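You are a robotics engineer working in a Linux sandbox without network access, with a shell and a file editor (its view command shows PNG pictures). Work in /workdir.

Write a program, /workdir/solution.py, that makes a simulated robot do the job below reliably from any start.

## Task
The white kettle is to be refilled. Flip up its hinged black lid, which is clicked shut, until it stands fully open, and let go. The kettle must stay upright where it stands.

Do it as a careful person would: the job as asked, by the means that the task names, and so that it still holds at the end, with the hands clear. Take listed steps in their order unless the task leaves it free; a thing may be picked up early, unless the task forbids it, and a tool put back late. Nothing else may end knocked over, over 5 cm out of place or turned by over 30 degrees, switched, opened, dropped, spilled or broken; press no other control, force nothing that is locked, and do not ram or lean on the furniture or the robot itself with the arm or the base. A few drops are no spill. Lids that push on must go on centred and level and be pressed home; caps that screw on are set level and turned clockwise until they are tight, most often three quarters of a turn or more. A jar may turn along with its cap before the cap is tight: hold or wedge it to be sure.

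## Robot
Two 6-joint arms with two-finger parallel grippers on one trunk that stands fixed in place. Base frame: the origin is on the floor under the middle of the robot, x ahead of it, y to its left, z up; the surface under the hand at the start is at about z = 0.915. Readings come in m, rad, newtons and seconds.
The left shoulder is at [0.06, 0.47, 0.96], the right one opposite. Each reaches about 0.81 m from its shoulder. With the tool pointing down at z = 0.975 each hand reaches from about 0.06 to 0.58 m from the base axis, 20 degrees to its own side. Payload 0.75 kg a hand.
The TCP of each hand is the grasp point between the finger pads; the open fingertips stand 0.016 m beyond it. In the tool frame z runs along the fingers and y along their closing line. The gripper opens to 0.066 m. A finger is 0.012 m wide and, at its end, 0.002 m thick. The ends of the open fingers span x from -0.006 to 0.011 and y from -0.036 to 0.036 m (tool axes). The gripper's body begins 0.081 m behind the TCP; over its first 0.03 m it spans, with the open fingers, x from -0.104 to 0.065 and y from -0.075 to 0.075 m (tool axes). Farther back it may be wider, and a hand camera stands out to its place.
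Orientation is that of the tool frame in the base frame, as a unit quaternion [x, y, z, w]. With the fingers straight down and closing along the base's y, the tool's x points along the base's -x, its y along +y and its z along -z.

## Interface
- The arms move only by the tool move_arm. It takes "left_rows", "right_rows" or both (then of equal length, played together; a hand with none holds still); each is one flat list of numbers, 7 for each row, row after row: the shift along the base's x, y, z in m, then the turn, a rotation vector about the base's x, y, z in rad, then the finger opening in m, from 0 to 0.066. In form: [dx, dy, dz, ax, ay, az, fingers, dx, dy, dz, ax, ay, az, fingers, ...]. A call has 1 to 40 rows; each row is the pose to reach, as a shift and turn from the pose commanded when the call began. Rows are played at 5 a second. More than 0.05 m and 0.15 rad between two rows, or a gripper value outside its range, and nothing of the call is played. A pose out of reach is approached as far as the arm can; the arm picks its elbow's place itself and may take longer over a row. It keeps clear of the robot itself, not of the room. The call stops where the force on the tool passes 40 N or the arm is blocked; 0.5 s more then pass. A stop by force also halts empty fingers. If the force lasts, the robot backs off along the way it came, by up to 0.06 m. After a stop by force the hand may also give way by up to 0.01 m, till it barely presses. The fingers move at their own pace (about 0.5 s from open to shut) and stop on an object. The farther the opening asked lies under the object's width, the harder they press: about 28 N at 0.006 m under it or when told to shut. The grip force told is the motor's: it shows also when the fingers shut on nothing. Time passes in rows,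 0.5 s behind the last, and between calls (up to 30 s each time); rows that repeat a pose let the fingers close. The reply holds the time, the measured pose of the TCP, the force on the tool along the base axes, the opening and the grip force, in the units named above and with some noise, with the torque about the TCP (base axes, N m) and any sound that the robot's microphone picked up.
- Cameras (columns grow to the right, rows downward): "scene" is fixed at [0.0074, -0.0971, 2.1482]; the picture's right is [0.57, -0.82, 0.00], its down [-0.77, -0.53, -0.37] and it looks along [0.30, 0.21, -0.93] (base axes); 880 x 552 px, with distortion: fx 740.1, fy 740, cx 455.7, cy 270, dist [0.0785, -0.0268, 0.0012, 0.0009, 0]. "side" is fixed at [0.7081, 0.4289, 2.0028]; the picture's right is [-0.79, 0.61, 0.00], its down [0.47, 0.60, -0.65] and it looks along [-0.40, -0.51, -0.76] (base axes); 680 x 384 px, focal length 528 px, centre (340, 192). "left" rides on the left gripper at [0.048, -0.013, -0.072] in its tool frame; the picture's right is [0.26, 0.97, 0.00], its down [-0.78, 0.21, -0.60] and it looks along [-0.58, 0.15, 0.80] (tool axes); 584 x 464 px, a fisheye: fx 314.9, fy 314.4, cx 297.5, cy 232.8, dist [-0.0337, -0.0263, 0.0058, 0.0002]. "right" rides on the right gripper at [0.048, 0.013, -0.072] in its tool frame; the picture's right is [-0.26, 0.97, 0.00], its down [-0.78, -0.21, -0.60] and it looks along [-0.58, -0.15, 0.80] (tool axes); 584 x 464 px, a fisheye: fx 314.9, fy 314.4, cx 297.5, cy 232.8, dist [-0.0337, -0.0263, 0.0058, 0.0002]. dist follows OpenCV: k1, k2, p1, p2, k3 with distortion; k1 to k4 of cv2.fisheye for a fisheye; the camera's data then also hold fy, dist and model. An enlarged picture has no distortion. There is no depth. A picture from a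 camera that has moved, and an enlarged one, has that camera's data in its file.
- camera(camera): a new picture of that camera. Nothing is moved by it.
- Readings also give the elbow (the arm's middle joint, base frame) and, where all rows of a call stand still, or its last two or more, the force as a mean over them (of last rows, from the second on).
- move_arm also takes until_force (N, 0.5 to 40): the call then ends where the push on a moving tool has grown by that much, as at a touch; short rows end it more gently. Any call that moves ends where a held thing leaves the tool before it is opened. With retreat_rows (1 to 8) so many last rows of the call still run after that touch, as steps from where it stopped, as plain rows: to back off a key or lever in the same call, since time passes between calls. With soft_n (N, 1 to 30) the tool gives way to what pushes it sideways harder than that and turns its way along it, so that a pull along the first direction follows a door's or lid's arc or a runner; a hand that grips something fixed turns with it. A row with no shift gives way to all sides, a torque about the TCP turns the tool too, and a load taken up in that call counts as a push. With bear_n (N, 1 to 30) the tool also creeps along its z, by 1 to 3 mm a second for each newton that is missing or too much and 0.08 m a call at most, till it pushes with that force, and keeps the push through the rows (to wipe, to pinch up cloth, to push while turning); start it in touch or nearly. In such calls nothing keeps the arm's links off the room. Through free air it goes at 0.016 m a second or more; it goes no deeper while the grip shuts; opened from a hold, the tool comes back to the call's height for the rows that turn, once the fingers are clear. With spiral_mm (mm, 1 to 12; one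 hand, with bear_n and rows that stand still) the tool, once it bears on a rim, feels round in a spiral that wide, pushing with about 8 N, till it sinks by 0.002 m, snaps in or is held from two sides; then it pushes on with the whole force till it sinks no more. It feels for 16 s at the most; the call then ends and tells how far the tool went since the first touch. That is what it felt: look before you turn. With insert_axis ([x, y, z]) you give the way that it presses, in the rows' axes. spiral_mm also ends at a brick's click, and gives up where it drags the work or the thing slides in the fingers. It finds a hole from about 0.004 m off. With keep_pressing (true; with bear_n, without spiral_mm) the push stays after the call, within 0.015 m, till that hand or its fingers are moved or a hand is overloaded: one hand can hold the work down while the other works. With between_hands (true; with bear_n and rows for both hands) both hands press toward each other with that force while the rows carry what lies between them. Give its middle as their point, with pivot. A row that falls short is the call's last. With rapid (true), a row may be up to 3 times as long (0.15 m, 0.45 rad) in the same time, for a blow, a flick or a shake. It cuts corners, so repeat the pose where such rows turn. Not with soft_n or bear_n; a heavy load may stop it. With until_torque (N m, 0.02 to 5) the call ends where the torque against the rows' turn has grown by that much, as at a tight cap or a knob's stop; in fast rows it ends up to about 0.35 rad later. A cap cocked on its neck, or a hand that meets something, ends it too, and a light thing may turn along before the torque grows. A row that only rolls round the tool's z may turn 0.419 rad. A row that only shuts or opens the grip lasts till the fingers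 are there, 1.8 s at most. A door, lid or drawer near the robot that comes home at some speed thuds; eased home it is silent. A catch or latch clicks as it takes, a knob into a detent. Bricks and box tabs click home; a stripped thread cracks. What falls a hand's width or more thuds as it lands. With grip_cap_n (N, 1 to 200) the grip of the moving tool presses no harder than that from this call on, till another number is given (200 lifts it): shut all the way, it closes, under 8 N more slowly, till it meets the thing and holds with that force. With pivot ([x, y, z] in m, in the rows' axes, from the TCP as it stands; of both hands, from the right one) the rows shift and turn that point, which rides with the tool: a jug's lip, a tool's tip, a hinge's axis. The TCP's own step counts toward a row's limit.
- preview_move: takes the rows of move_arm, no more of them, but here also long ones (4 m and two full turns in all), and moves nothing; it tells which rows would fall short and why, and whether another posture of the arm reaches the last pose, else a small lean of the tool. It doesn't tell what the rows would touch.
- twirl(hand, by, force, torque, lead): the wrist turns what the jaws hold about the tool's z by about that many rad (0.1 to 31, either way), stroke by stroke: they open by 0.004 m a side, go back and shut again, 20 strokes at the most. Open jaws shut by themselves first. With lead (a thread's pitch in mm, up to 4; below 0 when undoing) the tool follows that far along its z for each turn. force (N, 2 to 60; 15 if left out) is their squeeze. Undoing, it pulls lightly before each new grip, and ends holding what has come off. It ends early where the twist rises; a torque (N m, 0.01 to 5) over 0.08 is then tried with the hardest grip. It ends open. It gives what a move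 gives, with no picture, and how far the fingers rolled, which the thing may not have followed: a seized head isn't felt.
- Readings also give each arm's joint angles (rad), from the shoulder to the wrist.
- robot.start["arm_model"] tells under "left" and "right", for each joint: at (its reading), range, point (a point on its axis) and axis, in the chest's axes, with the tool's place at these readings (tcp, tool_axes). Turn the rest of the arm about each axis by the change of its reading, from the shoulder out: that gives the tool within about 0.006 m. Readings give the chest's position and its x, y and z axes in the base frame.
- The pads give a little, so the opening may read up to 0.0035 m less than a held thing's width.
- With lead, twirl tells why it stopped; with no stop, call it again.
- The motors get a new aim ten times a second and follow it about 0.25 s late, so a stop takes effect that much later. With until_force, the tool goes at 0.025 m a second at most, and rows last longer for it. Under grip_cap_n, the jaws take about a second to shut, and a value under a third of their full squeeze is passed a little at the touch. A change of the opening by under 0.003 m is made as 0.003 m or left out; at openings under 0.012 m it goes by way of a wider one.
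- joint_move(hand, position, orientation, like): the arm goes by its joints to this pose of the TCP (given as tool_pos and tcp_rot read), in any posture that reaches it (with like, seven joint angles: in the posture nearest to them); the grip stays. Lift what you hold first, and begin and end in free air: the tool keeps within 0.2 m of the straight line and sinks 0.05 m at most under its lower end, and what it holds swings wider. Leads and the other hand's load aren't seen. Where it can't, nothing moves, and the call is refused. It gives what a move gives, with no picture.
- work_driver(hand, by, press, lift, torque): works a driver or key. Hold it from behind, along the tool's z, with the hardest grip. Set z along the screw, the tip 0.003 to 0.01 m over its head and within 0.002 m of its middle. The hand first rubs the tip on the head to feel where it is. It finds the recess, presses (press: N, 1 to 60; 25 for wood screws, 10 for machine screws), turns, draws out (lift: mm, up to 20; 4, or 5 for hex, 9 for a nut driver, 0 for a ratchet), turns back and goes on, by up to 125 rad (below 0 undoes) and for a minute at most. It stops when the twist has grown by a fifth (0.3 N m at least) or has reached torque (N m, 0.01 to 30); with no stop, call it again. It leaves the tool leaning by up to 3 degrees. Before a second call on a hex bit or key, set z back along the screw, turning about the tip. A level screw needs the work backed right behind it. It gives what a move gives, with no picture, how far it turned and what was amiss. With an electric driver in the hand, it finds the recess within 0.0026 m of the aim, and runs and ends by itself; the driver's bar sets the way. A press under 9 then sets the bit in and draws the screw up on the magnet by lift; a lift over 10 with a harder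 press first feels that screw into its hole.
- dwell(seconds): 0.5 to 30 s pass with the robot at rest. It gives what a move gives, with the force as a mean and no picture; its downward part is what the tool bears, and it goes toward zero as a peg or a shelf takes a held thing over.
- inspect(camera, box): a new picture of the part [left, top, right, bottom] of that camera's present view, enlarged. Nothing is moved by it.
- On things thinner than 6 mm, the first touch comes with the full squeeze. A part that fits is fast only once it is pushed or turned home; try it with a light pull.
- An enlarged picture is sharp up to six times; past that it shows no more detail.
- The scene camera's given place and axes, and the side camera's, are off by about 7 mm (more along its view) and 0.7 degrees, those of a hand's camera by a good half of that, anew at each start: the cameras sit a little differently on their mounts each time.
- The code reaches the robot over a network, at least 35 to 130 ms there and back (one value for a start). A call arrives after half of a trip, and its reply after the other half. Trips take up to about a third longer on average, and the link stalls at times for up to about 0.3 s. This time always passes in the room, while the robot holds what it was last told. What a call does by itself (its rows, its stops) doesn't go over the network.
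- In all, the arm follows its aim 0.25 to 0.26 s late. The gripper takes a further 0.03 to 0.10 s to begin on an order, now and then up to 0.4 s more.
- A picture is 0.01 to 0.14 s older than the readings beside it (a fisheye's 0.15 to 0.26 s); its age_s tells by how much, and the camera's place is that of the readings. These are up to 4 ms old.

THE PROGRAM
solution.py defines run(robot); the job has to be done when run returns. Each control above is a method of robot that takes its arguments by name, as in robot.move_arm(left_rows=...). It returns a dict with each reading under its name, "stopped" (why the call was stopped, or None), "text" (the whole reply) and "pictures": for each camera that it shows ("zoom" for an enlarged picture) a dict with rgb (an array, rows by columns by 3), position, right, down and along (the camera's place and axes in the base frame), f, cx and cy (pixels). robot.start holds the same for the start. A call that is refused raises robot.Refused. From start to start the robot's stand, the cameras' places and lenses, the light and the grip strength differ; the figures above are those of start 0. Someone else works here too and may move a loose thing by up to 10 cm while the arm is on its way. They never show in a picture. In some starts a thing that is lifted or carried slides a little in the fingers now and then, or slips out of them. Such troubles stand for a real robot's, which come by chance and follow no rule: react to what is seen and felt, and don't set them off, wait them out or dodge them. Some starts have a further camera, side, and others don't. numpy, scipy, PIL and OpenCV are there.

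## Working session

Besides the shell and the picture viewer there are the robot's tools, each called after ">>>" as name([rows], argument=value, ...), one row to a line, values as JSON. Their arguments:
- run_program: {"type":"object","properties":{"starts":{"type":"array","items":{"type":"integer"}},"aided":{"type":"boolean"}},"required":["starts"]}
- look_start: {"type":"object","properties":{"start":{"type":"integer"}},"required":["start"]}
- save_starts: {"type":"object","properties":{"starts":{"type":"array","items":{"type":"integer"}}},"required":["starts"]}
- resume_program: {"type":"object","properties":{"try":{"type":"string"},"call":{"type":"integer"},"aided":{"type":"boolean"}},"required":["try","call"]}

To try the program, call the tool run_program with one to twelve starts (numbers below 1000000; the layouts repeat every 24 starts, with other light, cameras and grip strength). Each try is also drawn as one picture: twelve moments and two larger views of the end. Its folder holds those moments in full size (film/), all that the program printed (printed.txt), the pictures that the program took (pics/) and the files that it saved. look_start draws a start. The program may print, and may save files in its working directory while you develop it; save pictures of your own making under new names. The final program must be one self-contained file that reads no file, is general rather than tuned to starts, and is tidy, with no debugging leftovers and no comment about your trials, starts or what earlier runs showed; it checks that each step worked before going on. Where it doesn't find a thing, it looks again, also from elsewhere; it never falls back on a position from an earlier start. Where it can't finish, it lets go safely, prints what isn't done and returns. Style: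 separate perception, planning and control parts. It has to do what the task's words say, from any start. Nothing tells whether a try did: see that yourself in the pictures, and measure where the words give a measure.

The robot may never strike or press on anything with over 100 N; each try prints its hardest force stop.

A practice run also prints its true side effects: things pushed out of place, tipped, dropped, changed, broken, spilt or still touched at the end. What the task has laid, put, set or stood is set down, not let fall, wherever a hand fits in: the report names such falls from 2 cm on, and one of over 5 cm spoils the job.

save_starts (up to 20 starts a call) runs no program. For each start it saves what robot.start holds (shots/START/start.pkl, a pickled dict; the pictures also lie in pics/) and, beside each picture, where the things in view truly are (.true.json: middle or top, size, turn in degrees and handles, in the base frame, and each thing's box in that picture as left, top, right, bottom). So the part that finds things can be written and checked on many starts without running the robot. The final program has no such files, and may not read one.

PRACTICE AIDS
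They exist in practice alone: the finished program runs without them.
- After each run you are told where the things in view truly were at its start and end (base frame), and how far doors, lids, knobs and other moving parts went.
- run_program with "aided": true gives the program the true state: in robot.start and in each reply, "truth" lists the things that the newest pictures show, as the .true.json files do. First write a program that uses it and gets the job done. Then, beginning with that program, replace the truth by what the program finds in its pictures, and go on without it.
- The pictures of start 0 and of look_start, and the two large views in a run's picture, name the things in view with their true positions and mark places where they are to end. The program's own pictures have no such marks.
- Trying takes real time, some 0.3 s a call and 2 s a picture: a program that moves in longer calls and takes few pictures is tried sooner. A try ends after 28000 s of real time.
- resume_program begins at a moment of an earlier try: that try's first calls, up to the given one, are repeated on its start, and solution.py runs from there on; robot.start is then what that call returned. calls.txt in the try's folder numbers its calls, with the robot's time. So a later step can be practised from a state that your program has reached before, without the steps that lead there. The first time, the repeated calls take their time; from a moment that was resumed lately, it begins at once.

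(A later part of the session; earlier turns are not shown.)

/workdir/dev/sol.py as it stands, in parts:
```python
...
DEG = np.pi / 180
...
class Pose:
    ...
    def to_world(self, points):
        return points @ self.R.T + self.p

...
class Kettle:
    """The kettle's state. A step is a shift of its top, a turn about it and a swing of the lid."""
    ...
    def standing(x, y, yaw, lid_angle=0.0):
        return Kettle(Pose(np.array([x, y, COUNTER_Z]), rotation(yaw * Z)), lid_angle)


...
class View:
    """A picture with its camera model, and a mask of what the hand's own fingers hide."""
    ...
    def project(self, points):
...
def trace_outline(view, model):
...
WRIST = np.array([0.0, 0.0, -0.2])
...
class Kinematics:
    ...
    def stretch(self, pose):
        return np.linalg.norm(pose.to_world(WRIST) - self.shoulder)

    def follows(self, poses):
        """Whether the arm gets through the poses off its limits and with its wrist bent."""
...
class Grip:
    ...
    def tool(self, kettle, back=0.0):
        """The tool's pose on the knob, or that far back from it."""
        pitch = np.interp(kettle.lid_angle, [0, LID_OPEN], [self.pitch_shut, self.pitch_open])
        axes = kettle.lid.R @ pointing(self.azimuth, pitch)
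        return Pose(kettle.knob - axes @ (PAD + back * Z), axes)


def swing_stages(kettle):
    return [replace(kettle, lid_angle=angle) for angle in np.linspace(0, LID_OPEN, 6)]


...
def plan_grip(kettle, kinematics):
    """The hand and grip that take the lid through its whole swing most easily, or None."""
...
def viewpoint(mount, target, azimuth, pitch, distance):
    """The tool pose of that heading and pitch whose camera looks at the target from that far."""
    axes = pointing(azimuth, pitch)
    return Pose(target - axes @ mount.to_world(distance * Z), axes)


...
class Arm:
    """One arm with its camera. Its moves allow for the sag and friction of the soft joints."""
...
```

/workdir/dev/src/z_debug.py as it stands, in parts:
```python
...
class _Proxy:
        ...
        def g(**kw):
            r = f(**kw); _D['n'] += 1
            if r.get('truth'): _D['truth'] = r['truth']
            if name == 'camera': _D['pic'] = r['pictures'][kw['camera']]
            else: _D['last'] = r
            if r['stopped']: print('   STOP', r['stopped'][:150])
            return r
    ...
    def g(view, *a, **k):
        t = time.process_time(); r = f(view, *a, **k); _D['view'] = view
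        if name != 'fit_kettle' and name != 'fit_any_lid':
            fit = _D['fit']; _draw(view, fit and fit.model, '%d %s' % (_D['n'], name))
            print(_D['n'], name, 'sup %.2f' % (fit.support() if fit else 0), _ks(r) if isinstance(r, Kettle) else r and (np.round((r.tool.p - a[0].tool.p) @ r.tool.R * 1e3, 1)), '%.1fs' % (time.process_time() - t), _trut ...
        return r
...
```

```bash
cd /workdir; cat runs/016_start3/printed.txt
```

```text
1 search_kettle sup 0.67 knob [ 0.4469 -0.089   1.1266] rot [-0.1  0.6  0.9] lid -0.6 4.1s TRUE lid -0.0 k None yaw None tilt None
2   move r err [-1.6 -0.  -5.7] [-0.9 -0.  -0. ] lead [ -6   8 -19   5  -5  -5] F 13 w 0.0661 str 0.436
3 search_kettle sup 0.64 knob [ 0.433  -0.0863  1.1305] rot [-0.2  1.9 -0.7] lid -1.0 2.6s TRUE lid -0.0 k [0.44, -0.039, 1.013] yaw 90.0 tilt 0
4   move l err [ 0.5 -2.1 -8.9] [0.8 0.3 0.2] lead [  0   6 -26   0  15  -9] F 25 w 0.0661 str 0.562
5 search_kettle sup 0.64 knob [ 0.4359 -0.0851  1.1429] rot [-0.2 -0.4 -1.1] lid -1.0 2.8s TRUE lid -0.0 k [0.44, -0.039, 1.013] yaw 90.0 tilt 0
6   move l err [ 2.1 -1.5 -0.3] [0.1 0.1 0.1] lead [-4 -3  0  4  2 -6] F 9 w 0.0661 str 0.509
7 find_fingers sup 0.67 [ 0.9  1.2 -5.1] 0.4s TRUE lid -0.0 k [0.44, -0.039, 1.013] yaw 90.0 tilt 0
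8 track sup 0.60 knob 0.66 knob [ 0.4415 -0.0835  1.1385] rot [ 0.1 -1.  -0.8] lid -1.0 jump [ 5.6  1.6 -4.4] in tool [ 5.9  4.5 77.1]
9   move l err [ 0.1  1.1 -1.6] [ 0.3 -0.3 -0.2] lead [ -2   0 -22  -7   7   4] F 20 w 0.0661 str 0.527
10 track sup 0.52 knob 0.71 knob [ 0.4415 -0.0834  1.1389] rot [-1.3 -1.4 -2.2] lid -1.0 jump [0.  0.1 0.4] in tool [-0.2 -0.6 35.9]
11   move l err [-0.  -0.9 -1.2] [-0.3  0.3  0. ] lead [ -3  -3 -22  -3  10   1] F 21 w 0.0661 str 0.536
12 track sup 0.55 knob 0.71 knob [ 0.4413 -0.0828  1.1396] rot [-1.5 -1.5 -1.6] lid -1.0 jump [-0.2  0.5  0.7] in tool [ 0.7  0.7 16.1]
13   move l err [0.3 0.2 0.4] [ 0.2 -0.3  0. ] lead [  3  -3 -19  -4  13   8] F 24 w 0.0661 str 0.543
14 track sup 0.55 knob 0.58 knob [ 0.4421 -0.0837  1.1399] rot [-2.6 -2.9  0. ] lid -1.0 jump [ 0.8 -0.9  0.3] in tool [ 1.7 -0.3  7.1]
15 watch sup 0.61 lid 0.66 LID -0.9 foot [0. 0. 0.] rot [0. 0. 0.] TRUE lid -0.0 k [0.44, -0.039, 1.013] yaw 90.0 tilt 0
17 watch sup 0.62 lid 0.68 LID -0.9 foot [ 0.1 -0.4 -0.1] rot [-0.   0.1 -0.1] TRUE lid -0.0 k [0.44, -0.039, 1.013] yaw 90.0 tilt 0
18   move l err [ 0.5 -1.4 -4.3] [ 0.2 -0.1  0. ] lead [  1 -37  -2   1   7   7] F 23 w 0.0232 str 0.538
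19 watch sup 0.61 lid 0.67 LID -1.1 foot [-0.  -1.9  0. ] rot [-0.   0.   0.5] TRUE lid -0.0 k [0.439, -0.04, 1.013] yaw 91.0 tilt 0
20   move l err [-0.   0.3 -3.4] [0.6 0.4 0. ] lead [  0 -39 -15   6   3   2] F 17 w 0.0232 str 0.540
21 watch sup 0.62 lid 0.67 LID -0.9 foot [-0.1 -2.   0.2] rot [-0.1 -0.1  0.8] TRUE lid 0.1 k [0.439, -0.04, 1.013] yaw 91.0 tilt 0
22   move l err [ 0.8  0.2 -0.6] [-0.5  0.8  0.5] lead [  2 -40 -14   5  -4 -15] F 7 w 0.0232 str 0.540
23 watch sup 0.61 lid 0.63 LID 2.6 foot [ 0.5 -2.  -0.5] rot [-0.1  0.2  1. ] TRUE lid 2.8 k [0.44, -0.041, 1.013] yaw 91.0 tilt 0
24   move l err [ 0.9  0.2 -3.7] [-0.1  0.1 -0. ] lead [  4 -41 -24  10  14 -21] F 12 w 0.0232 str 0.540
25 watch sup 0.61 lid 0.66 LID 3.3 foot [ 0.5 -2.7 -0.5] rot [-0.2  0.2  1. ] TRUE lid 3.3 k [0.44, -0.041, 1.013] yaw 91.0 tilt 0
26   move l err [ 1.1  1.3 -1.4] [0.2 0.2 0.2] lead [  6 -40 -27   2  12 -13] F 18 w 0.0232 str 0.542
27 watch sup 0.61 lid 0.65 LID 5.2 foot [ 0.7 -2.7 -0.5] rot [-0.2  0.2  1. ] TRUE lid 5.3 k [0.44, -0.041, 1.013] yaw 91.0 tilt 0
28   move l err [ 2.6 -0.2  1.2] [ 0.8 -1.3 -0.2] lead [  2 -47  -2  20   0  -5] F 25 w 0.0232 str 0.539
29 watch sup 0.59 lid 0.60 LID 16.3 foot [ 1.2 -4.3 -0.4] rot [-0.1  0.3  0.8] TRUE lid 16.6 k [0.44, -0.043, 1.013] yaw 91.0 tilt 0
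30   move l err [2.7 0.6 0.4] [-0.1 -0.3  0.2] lead [  6 -50   2  17   9   1] F 24 w 0.0232 str 0.535
31 watch sup 0.61 lid 0.61 LID 25.5 foot [ 1.1 -4.5 -0.2] rot [-0.1  0.2  1.2] TRUE lid 26.9 k [0.44, -0.043, 1.013] yaw 91.0 tilt 0
32   move l err [ 1.4 -0.2 -1.1] [-0.4  0.3  0.3] lead [  7 -53   0   5  17   6] F 26 w 0.0228 str 0.529
33 watch sup 0.60 lid 0.57 LID 31.8 foot [ 1.2 -4.3 -0.2] rot [-0.1  0.1  1. ] TRUE lid 36.1 k [0.44, -0.043, 1.013] yaw 91.0 tilt 0
34   move l err [-1.6 -1.7 -1.9] [-0.2  0.4 -0.2] lead [  4 -55  -3  -7  18  11] F 26 w 0.0228 str 0.524
35 watch sup 0.60 lid 0.64 LID 42.4 foot [ 0.5 -4.3  0.2] rot [-0.3 -0.1  0.7] TRUE lid 43.4 k [0.439, -0.042, 1.014] yaw 91.0 tilt 1
36   move l err [-0.1  0.8  0.5] [-0.1 -0.1 -0.2] lead [  6 -53  -5 -12  13  16] F 25 w 0.0228 str 0.518
37 watch sup 0.62 lid 0.68 LID 52.7 foot [ 0.6 -4.1  0.2] rot [-0.2 -0.1  0.6] TRUE lid 53.5 k [0.439, -0.043, 1.014] yaw 91.0 tilt 1
38   move l err [-0.3 -0.7  0.1] [ 0.2 -0.4  0.1] lead [  4 -53  -3  -5  18  16] F 26 w 0.0228 str 0.512
39 watch sup 0.63 lid 0.69 LID 61.3 foot [ 0.4 -3.8  0.4] rot [-0.2 -0.2  1.1] TRUE lid 62.7 k [0.439, -0.042, 1.014] yaw 92.0 tilt 1
40   move l err [-4.8 -2.1 -0.1] [-0.  -0.1 -0.5] lead [ -4 -31 -10  -9  16  23] F 9 w 0.022 str 0.505
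41 watch sup 0.62 lid 0.67 LID 68.2 foot [-2.8 -0.5 -0.5] rot [-0.2  0.5  4.6] TRUE lid 68.9 k [0.434, -0.039, 1.013] yaw 96.0 tilt 0
42   move l err [ 0.9 -0.6  0.1] [0.2 0.3 0. ] lead [ -4 -52  -2   1  18   8] F 25 w 0.0217 str 0.498
43 watch sup 0.62 lid 0.67 LID 76.3 foot [-3.1  1.1 -0.4] rot [-0.2  0.5  6.3] TRUE lid 76.7 k [0.433, -0.037, 1.013] yaw 97.0 tilt 0
44   move l err [0.8 1.  0.3] [-0.   0.3  0.3] lead [ -3 -49  -4   1  21   2] F 25 w 0.0217 str 0.492
45 watch sup 0.63 lid 0.66 LID 80.1 foot [-3.3  2.6 -0.4] rot [-0.2  0.6  7.5] TRUE lid 80.8 k [0.432, -0.036, 1.013] yaw 98.0 tilt 0
47   move l err [ 0.5 -0.  -0.1] [-0.4 -0.1 -0.2] lead [ -1 -52  -5  -9  14  13] F 24 w 0.022 str 0.490
48 watch sup 0.63 lid 0.66 LID 79.7 foot [-4.2  3.8 -0.4] rot [-0.3  0.5  8.9] TRUE lid 81.0 k [0.431, -0.035, 1.013] yaw 100.0 tilt 0
49   move l err [-0.4  0.3  0. ] [ 0.3  0.1 -0.2] lead [  6 -51  -3  -7   6  11] F 23 w 0.022 str 0.488
50 watch sup 0.62 lid 0.67 LID 79.4 foot [-5.6  5.8 -0.6] rot [-0.3  0.7 10.6] TRUE lid 80.5 k [0.428, -0.033, 1.013] yaw 101.0 tilt 0
52 watch sup 0.62 lid 0.68 LID 80.4 foot [-5.7  5.9 -0.8] rot [-0.3  0.7 11.1] TRUE lid 81.3 k [0.428, -0.033, 1.013] yaw 102.0 tilt 0
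53   move l err [-0.7 -0.1  3.6] [-0.7 -0.1  0.1] lead [ -7 -33  -4 -14  13   9] F 18 w 0.0452 str 0.459
54 watch sup 0.63 lid 0.69 LID 80.3 foot [-5.6  5.9 -0.7] rot [-0.4  0.7 11.2] TRUE lid 81.8 k [0.428, -0.033, 1.013] yaw 102.0 tilt 0
```

```bash
cd /workdir; cat dev/fits.py; python3 dev/fits.py runs/016_start3 14,29,33,39,45,54
```

```text
import sys,glob,cv2,numpy as np
fs=sorted(glob.glob(sys.argv[1]+'/fit_*.jpg'))
if len(sys.argv)>2: fs=[f for f in fs if int(f[-7:-4]) in map(int,sys.argv[2].split(','))]
ims=[cv2.imread(f) for f in fs];n=4 if len(ims)<=12 else 6
ims+=[ims[0]*0]*(-len(ims)%n)
S=np.vstack([np.hstack(ims[i:i+n]) for i in range(0,len(ims),n)]);k=min(1,2000/S.shape[1])
cv2.imwrite('/workdir/dev/v.png',cv2.resize(S,None,fx=k,fy=k,interpolation=cv2.INTER_AREA))
```

View /workdir/dev/v.png

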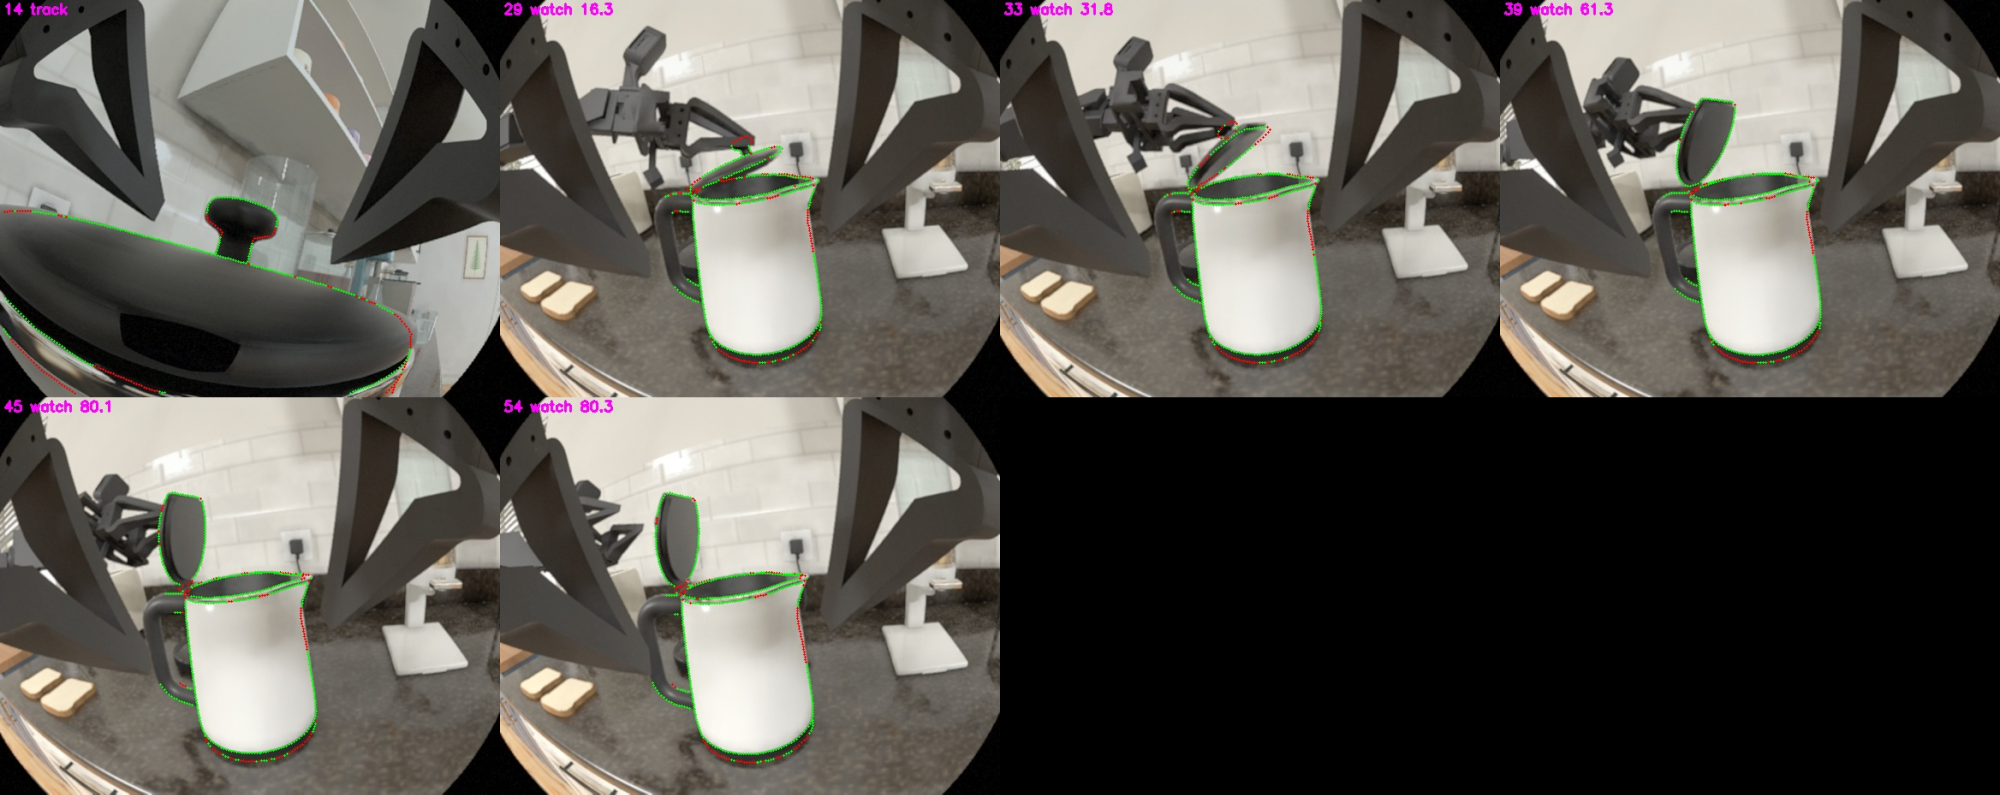

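```bash
cd /workdir; cat > dev/v1.py <<'E'
import sys,pickle; sys.path.insert(0,'dev')
from sol import *
V=pickle.load(open(sys.argv[1]+'/views.pkl','rb'))
ims=[]
for i in map(int,sys.argv[2].split(',')):
    pic,p,R,a,tl,tk,wp,wR=V[i]; v=View(pic); k=Kettle(Pose(p,R),tl['now']*DEG if tl else a)
    c=v.project(k.body.to_world(np.array([0,0.02,0.24]))).astype(int); S=4;h=75
    im=(255*(v.rgb/255.)**.55).astype(np.uint8); im=np.pad(im,((h,h),(h,h),(0,0)))[c[1]:c[1]+2*h,c[0]:c[0]+2*h]
    im=cv2.resize(im,None,fx=S,fy=S,interpolation=cv2.INTER_CUBIC)
    o=trace_outline(v,k)
    for x,y in (o.pixels-c+h+.5)*S: cv2.circle(im,(int(x),int(y)),1,(255,0,0),-1)
    ims.append(im[::-1,::-1,::-1])
cv2.imwrite('dev/v.png',np.vstack([np.hstack(ims[:3]),np.hstack(ims[3:6])]))
E
python3 dev/v1.py runs/016_start3 0,7,8,9,12,19
```

```text
(no output)
```

View /workdir/dev/v.png

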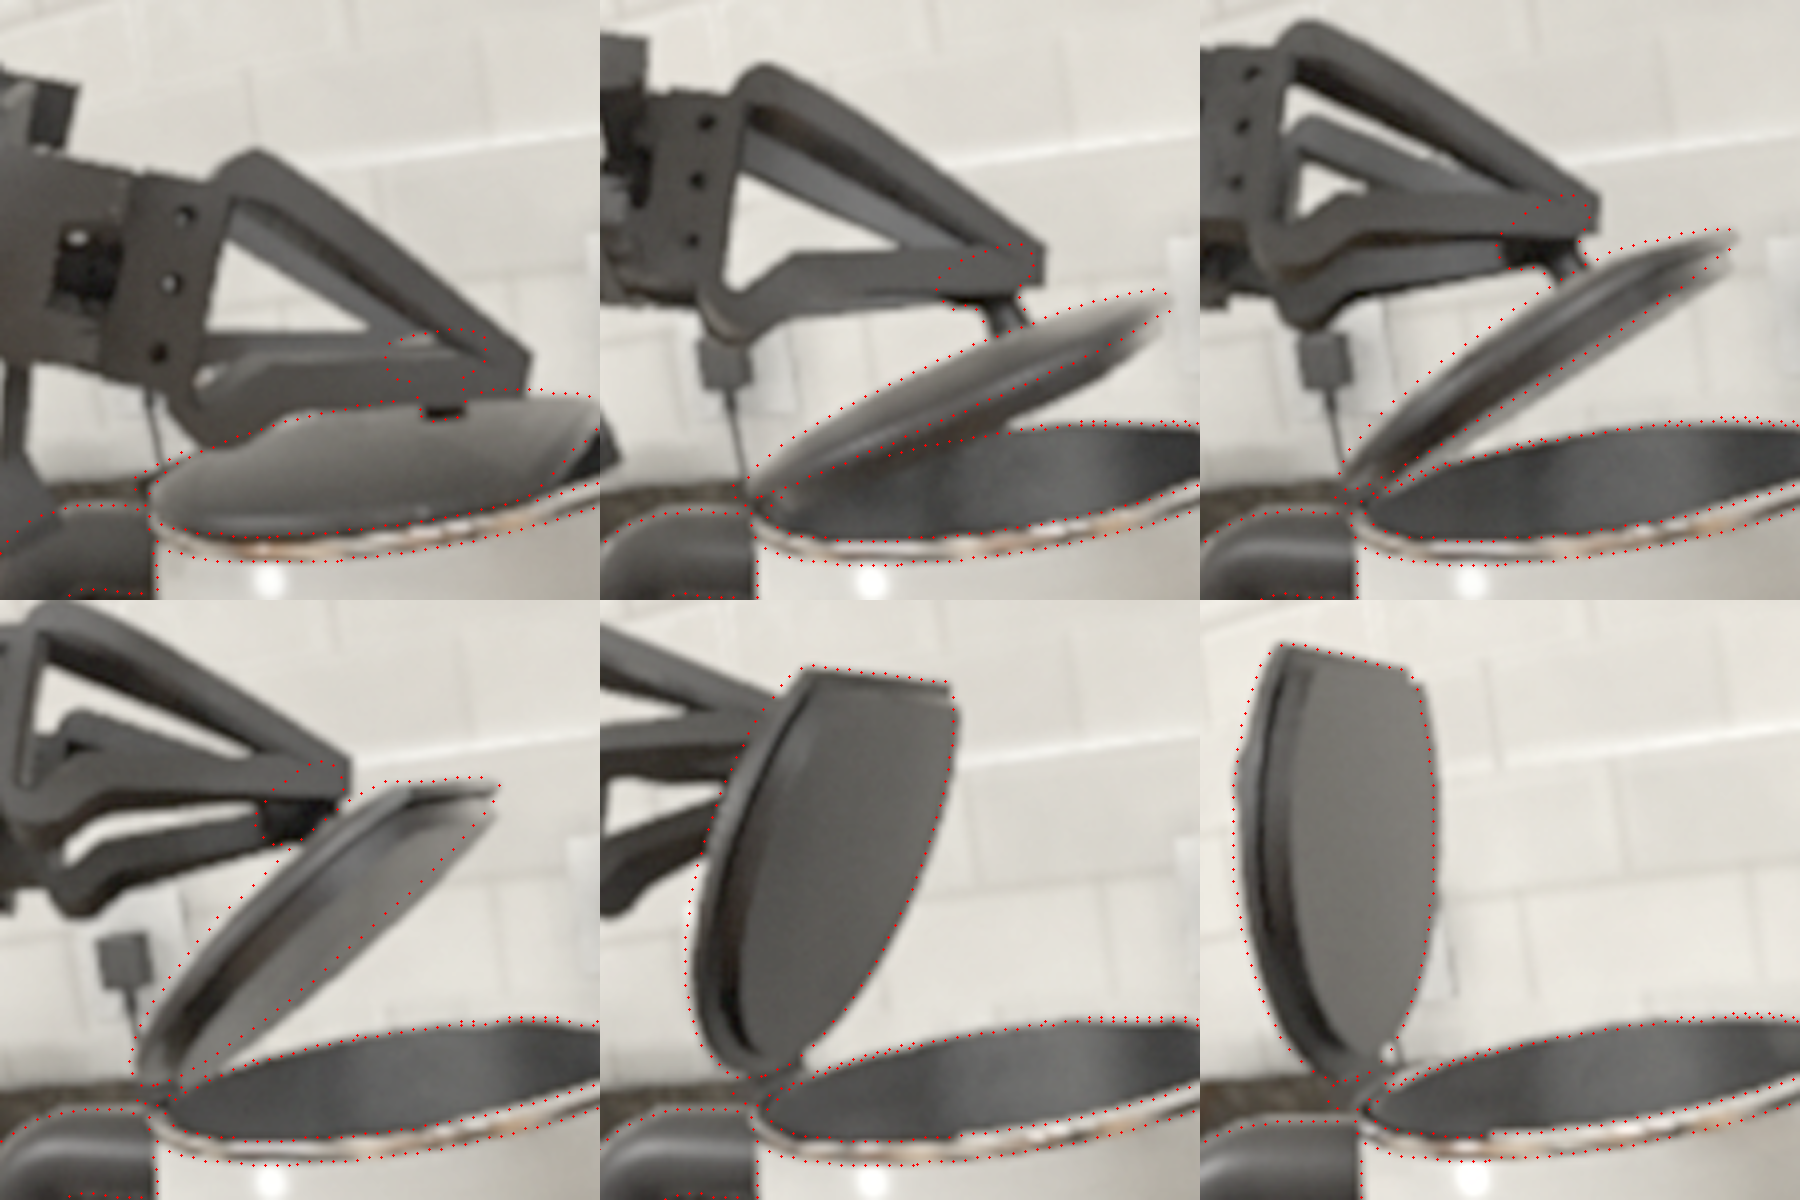

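```bash
cd /workdir; cat dev/t_plan.py; cat > dev/t_over.py <<'E'
import sys,pickle; sys.path.insert(0,'dev')
from sol import *
np.set_printoptions(suppress=True,precision=3,linewidth=200)
S=pickle.load(open('shots/3/start.pkl','rb'))
class R: start=S
arms={s:Arm(R,s) for s in('left','right')}; kin={s:a.kinematics for s,a in arms.items()}
for x,y in [(.44,-.07),(.44,-.02),(.44,.03),(.44,-.12),(.44,-.17),(.53,-.07),(.35,-.07),(.36,-.14),(.5,-.14)]:
    k=Kettle.standing(x,y,0); g=plan_grip(k,kin)
    if g is None: print(x,y,None); continue
    print(x,y,g.side,np.round(np.array([g.azimuth,g.pitch_shut,g.pitch_open])/DEG),[round(kin[g.side].stretch(g.tool(s)),3) for s in swing_stages(k)], 'wrist end',g.tool(swing_stages(k)[-1]).to_world(WRIST))
    for p in (52,58,66):
        print('   ',p,[(round(kin[g.side].stretch(t),3),kin[g.side].follows([t])) for d in(.26,.31) for t in [viewpoint(arms[g.side].mount,k.top-.04*Z,g.azimuth,p*DEG,d)]],t.p if 0 else '')
print(kin['left'].limits, S.keys())
E
python3 dev/t_over.py
```

```text
import pickle,time
from sol import *
st=pickle.load(open('/workdir/shots/3/start.pkl','rb'))
K={s:Kinematics(st,s) for s in('left','right')}
def mount(s): return Pose(np.array(st[s+'_tool_pos']),Rotation.from_quat(st[s+'_tcp_rot']).as_matrix()).inverse()@View(st['pictures'][s]).camera
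for x,y,yaw in [(.44,.03,0),(.44,-.02,0),(.44,-.07,0),(.44,.13,0),(.44,-.10,0),(.44,-.13,0),(.44,-.17,0),(.36,-.07,0),(.36,-.14,0),(.5,-.02,0),(.5,-.07,0),(.54,-.02,0),(.5,-.14,0),(.44,-.07,25),(.44,-.07,-25)]:
    t=time.time();k=Kettle.standing(x,y,yaw*DEG);g=plan_grip(k,K)
    if g is None: print(x,y,None);continue
    S=swing_stages(k);T=[g.tool(s) for s in S];o='right' if g.side=='left' else 'left';w=plan_watch(k,g,K[o],mount(o))
    q=K[g.side].rest;Q=[]
    for p in T: q=K[g.side].inverse(p,q);Q.append(q[4])
    print(x,y,yaw,g.side,np.round(np.array([g.azimuth,g.pitch_shut,g.pitch_open])/DEG),'str',np.round([K[g.side].stretch(p) for p in T],3),'room',np.round([clearance(p,s.faces()[0][:,0])*1e3 for p,s in zip(T,S)]),'q5',np.round(Q[::5],1),
      'watch',w and (w.p.round(2),round(np.arctan2(w.R[1,2],w.R[0,2])/DEG),round(K[o].stretch(w),2)),'%.1fs'%(time.time()-t))
0.44 -0.07 left [-54.  22.  80.] [np.float64(0.545), np.float64(0.542), np.float64(0.535), np.float64(0.524), np.float64(0.512), np.float64(0.502)] wrist end [0.42  0.209 1.193]
    52 [(np.float64(0.488), True), (np.float64(0.463), True)] 
    58 [(np.float64(0.524), True), (np.float64(0.504), True)] 
    66 [(np.float64(0.573), True), (np.float64(0.56), True)] 
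0.44 -0.02 left [-48.  26.  80.] [np.float64(0.522), np.float64(0.519), np.float64(0.511), np.float64(0.5), np.float64(0.487), np.float64(0.477)] wrist end [0.417 0.259 1.195]
    52 [(np.float64(0.461), True), (np.float64(0.44), True)] 
    58 [(np.float64(0.497), True), (np.float64(0.481), True)] 
    66 [(np.float64(0.546), True), (np.float64(0.536), True)] 
0.44 0.03 left [-48.  30.  80.] [np.float64(0.501), np.float64(0.498), np.float64(0.49), np.float64(0.479), np.float64(0.467), np.float64(0.457)] wrist end [0.417 0.309 1.195]
    52 [(np.float64(0.431), True), (np.float64(0.412), True)] 
    58 [(np.float64(0.467), True), (np.float64(0.453), True)] 
    66 [(np.float64(0.516), True), (np.float64(0.508), True)] 
0.44 -0.12 right [-18.  22.  20.] [np.float64(0.512), np.float64(0.534), np.float64(0.552), np.float64(0.564), np.float64(0.571), np.float64(0.571)] wrist end [0.257 0.034 1.143]
    52 [(np.float64(0.572), True), (np.float64(0.59), True)] 
    58 [(np.float64(0.587), True), (np.float64(0.607), False)] 
    66 [(np.float64(0.608), False), (np.float64(0.63), False)] 
0.44 -0.17 right [-18.  22.  20.] [np.float64(0.474), np.float64(0.495), np.float64(0.512), np.float64(0.523), np.float64(0.528), np.float64(0.527)] wrist end [ 0.257 -0.016  1.143]
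    52 [(np.float64(0.532), True), (np.float64(0.55), True)] 
    58 [(np.float64(0.549), True), (np.float64(0.568), True)] 
    66 [(np.float64(0.573), True), (np.float64(0.594), True)] 
0.53 -0.07 left [-48.  22.  65.] [np.float64(0.594), np.float64(0.586), np.float64(0.574), np.float64(0.559), np.float64(0.543), np.float64(0.531)] wrist end [0.473 0.199 1.155]
    52 [(np.float64(0.532), True), (np.float64(0.504), True)] 
    58 [(np.float64(0.567), True), (np.float64(0.544), True)] 
    66 [(np.float64(0.616), False), (np.float64(0.6), True)] 
0.35 -0.07 left [-60.  30.  80.] [np.float64(0.529), np.float64(0.518), np.float64(0.503), np.float64(0.484), np.float64(0.463), np.float64(0.442)] wrist end [0.333 0.21  1.191]
    52 [(np.float64(0.454), True), (np.float64(0.432), True)] 
    58 [(np.float64(0.49), True), (np.float64(0.473), True)] 
    66 [(np.float64(0.539), True), (np.float64(0.529), True)] 
0.36 -0.14 right [-18.  22.  20.] [np.float64(0.47), np.float64(0.493), np.float64(0.511), np.float64(0.524), np.float64(0.53), np.float64(0.53)] wrist end [0.177 0.014 1.143]
    52 [(np.float64(0.545), True), (np.float64(0.569), True)] 
    58 [(np.float64(0.558), True), (np.float64(0.584), True)] 
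    66 [(np.float64(0.576), True), (np.float64(0.603), False)] 
0.5 -0.14 right [-18.  22.  20.] [np.float64(0.523), np.float64(0.544), np.float64(0.56), np.float64(0.572), np.float64(0.578), np.float64(0.578)] wrist end [0.317 0.014 1.143]
    52 [(np.float64(0.571), True), (np.float64(0.585), True)] 
    58 [(np.float64(0.589), True), (np.float64(0.604), True)] 
    66 [(np.float64(0.614), False), (np.float64(0.631), False)] 
[[-3.054 -1.815  0.035 -3.054 -1.833 -3.054]
 [ 3.054  1.222  3.107  3.054  2.199  3.054]] dict_keys(['stopped', 'text', 't', 'left_tool_pos', 'left_tcp_rot', 'left_force', 'left_moment', 'left_grip_width', 'left_grasp_force', 'left_joint angles', 'left_elbow', 'right_tool_pos', 'right_tcp_rot', 'right_force', 'right_moment', 'right_grip_width', 'right_grasp_force', 'right_joint angles', 'right_elbow', 'chest position', 'chest axes', 'pictures', 'arm_model'])
```

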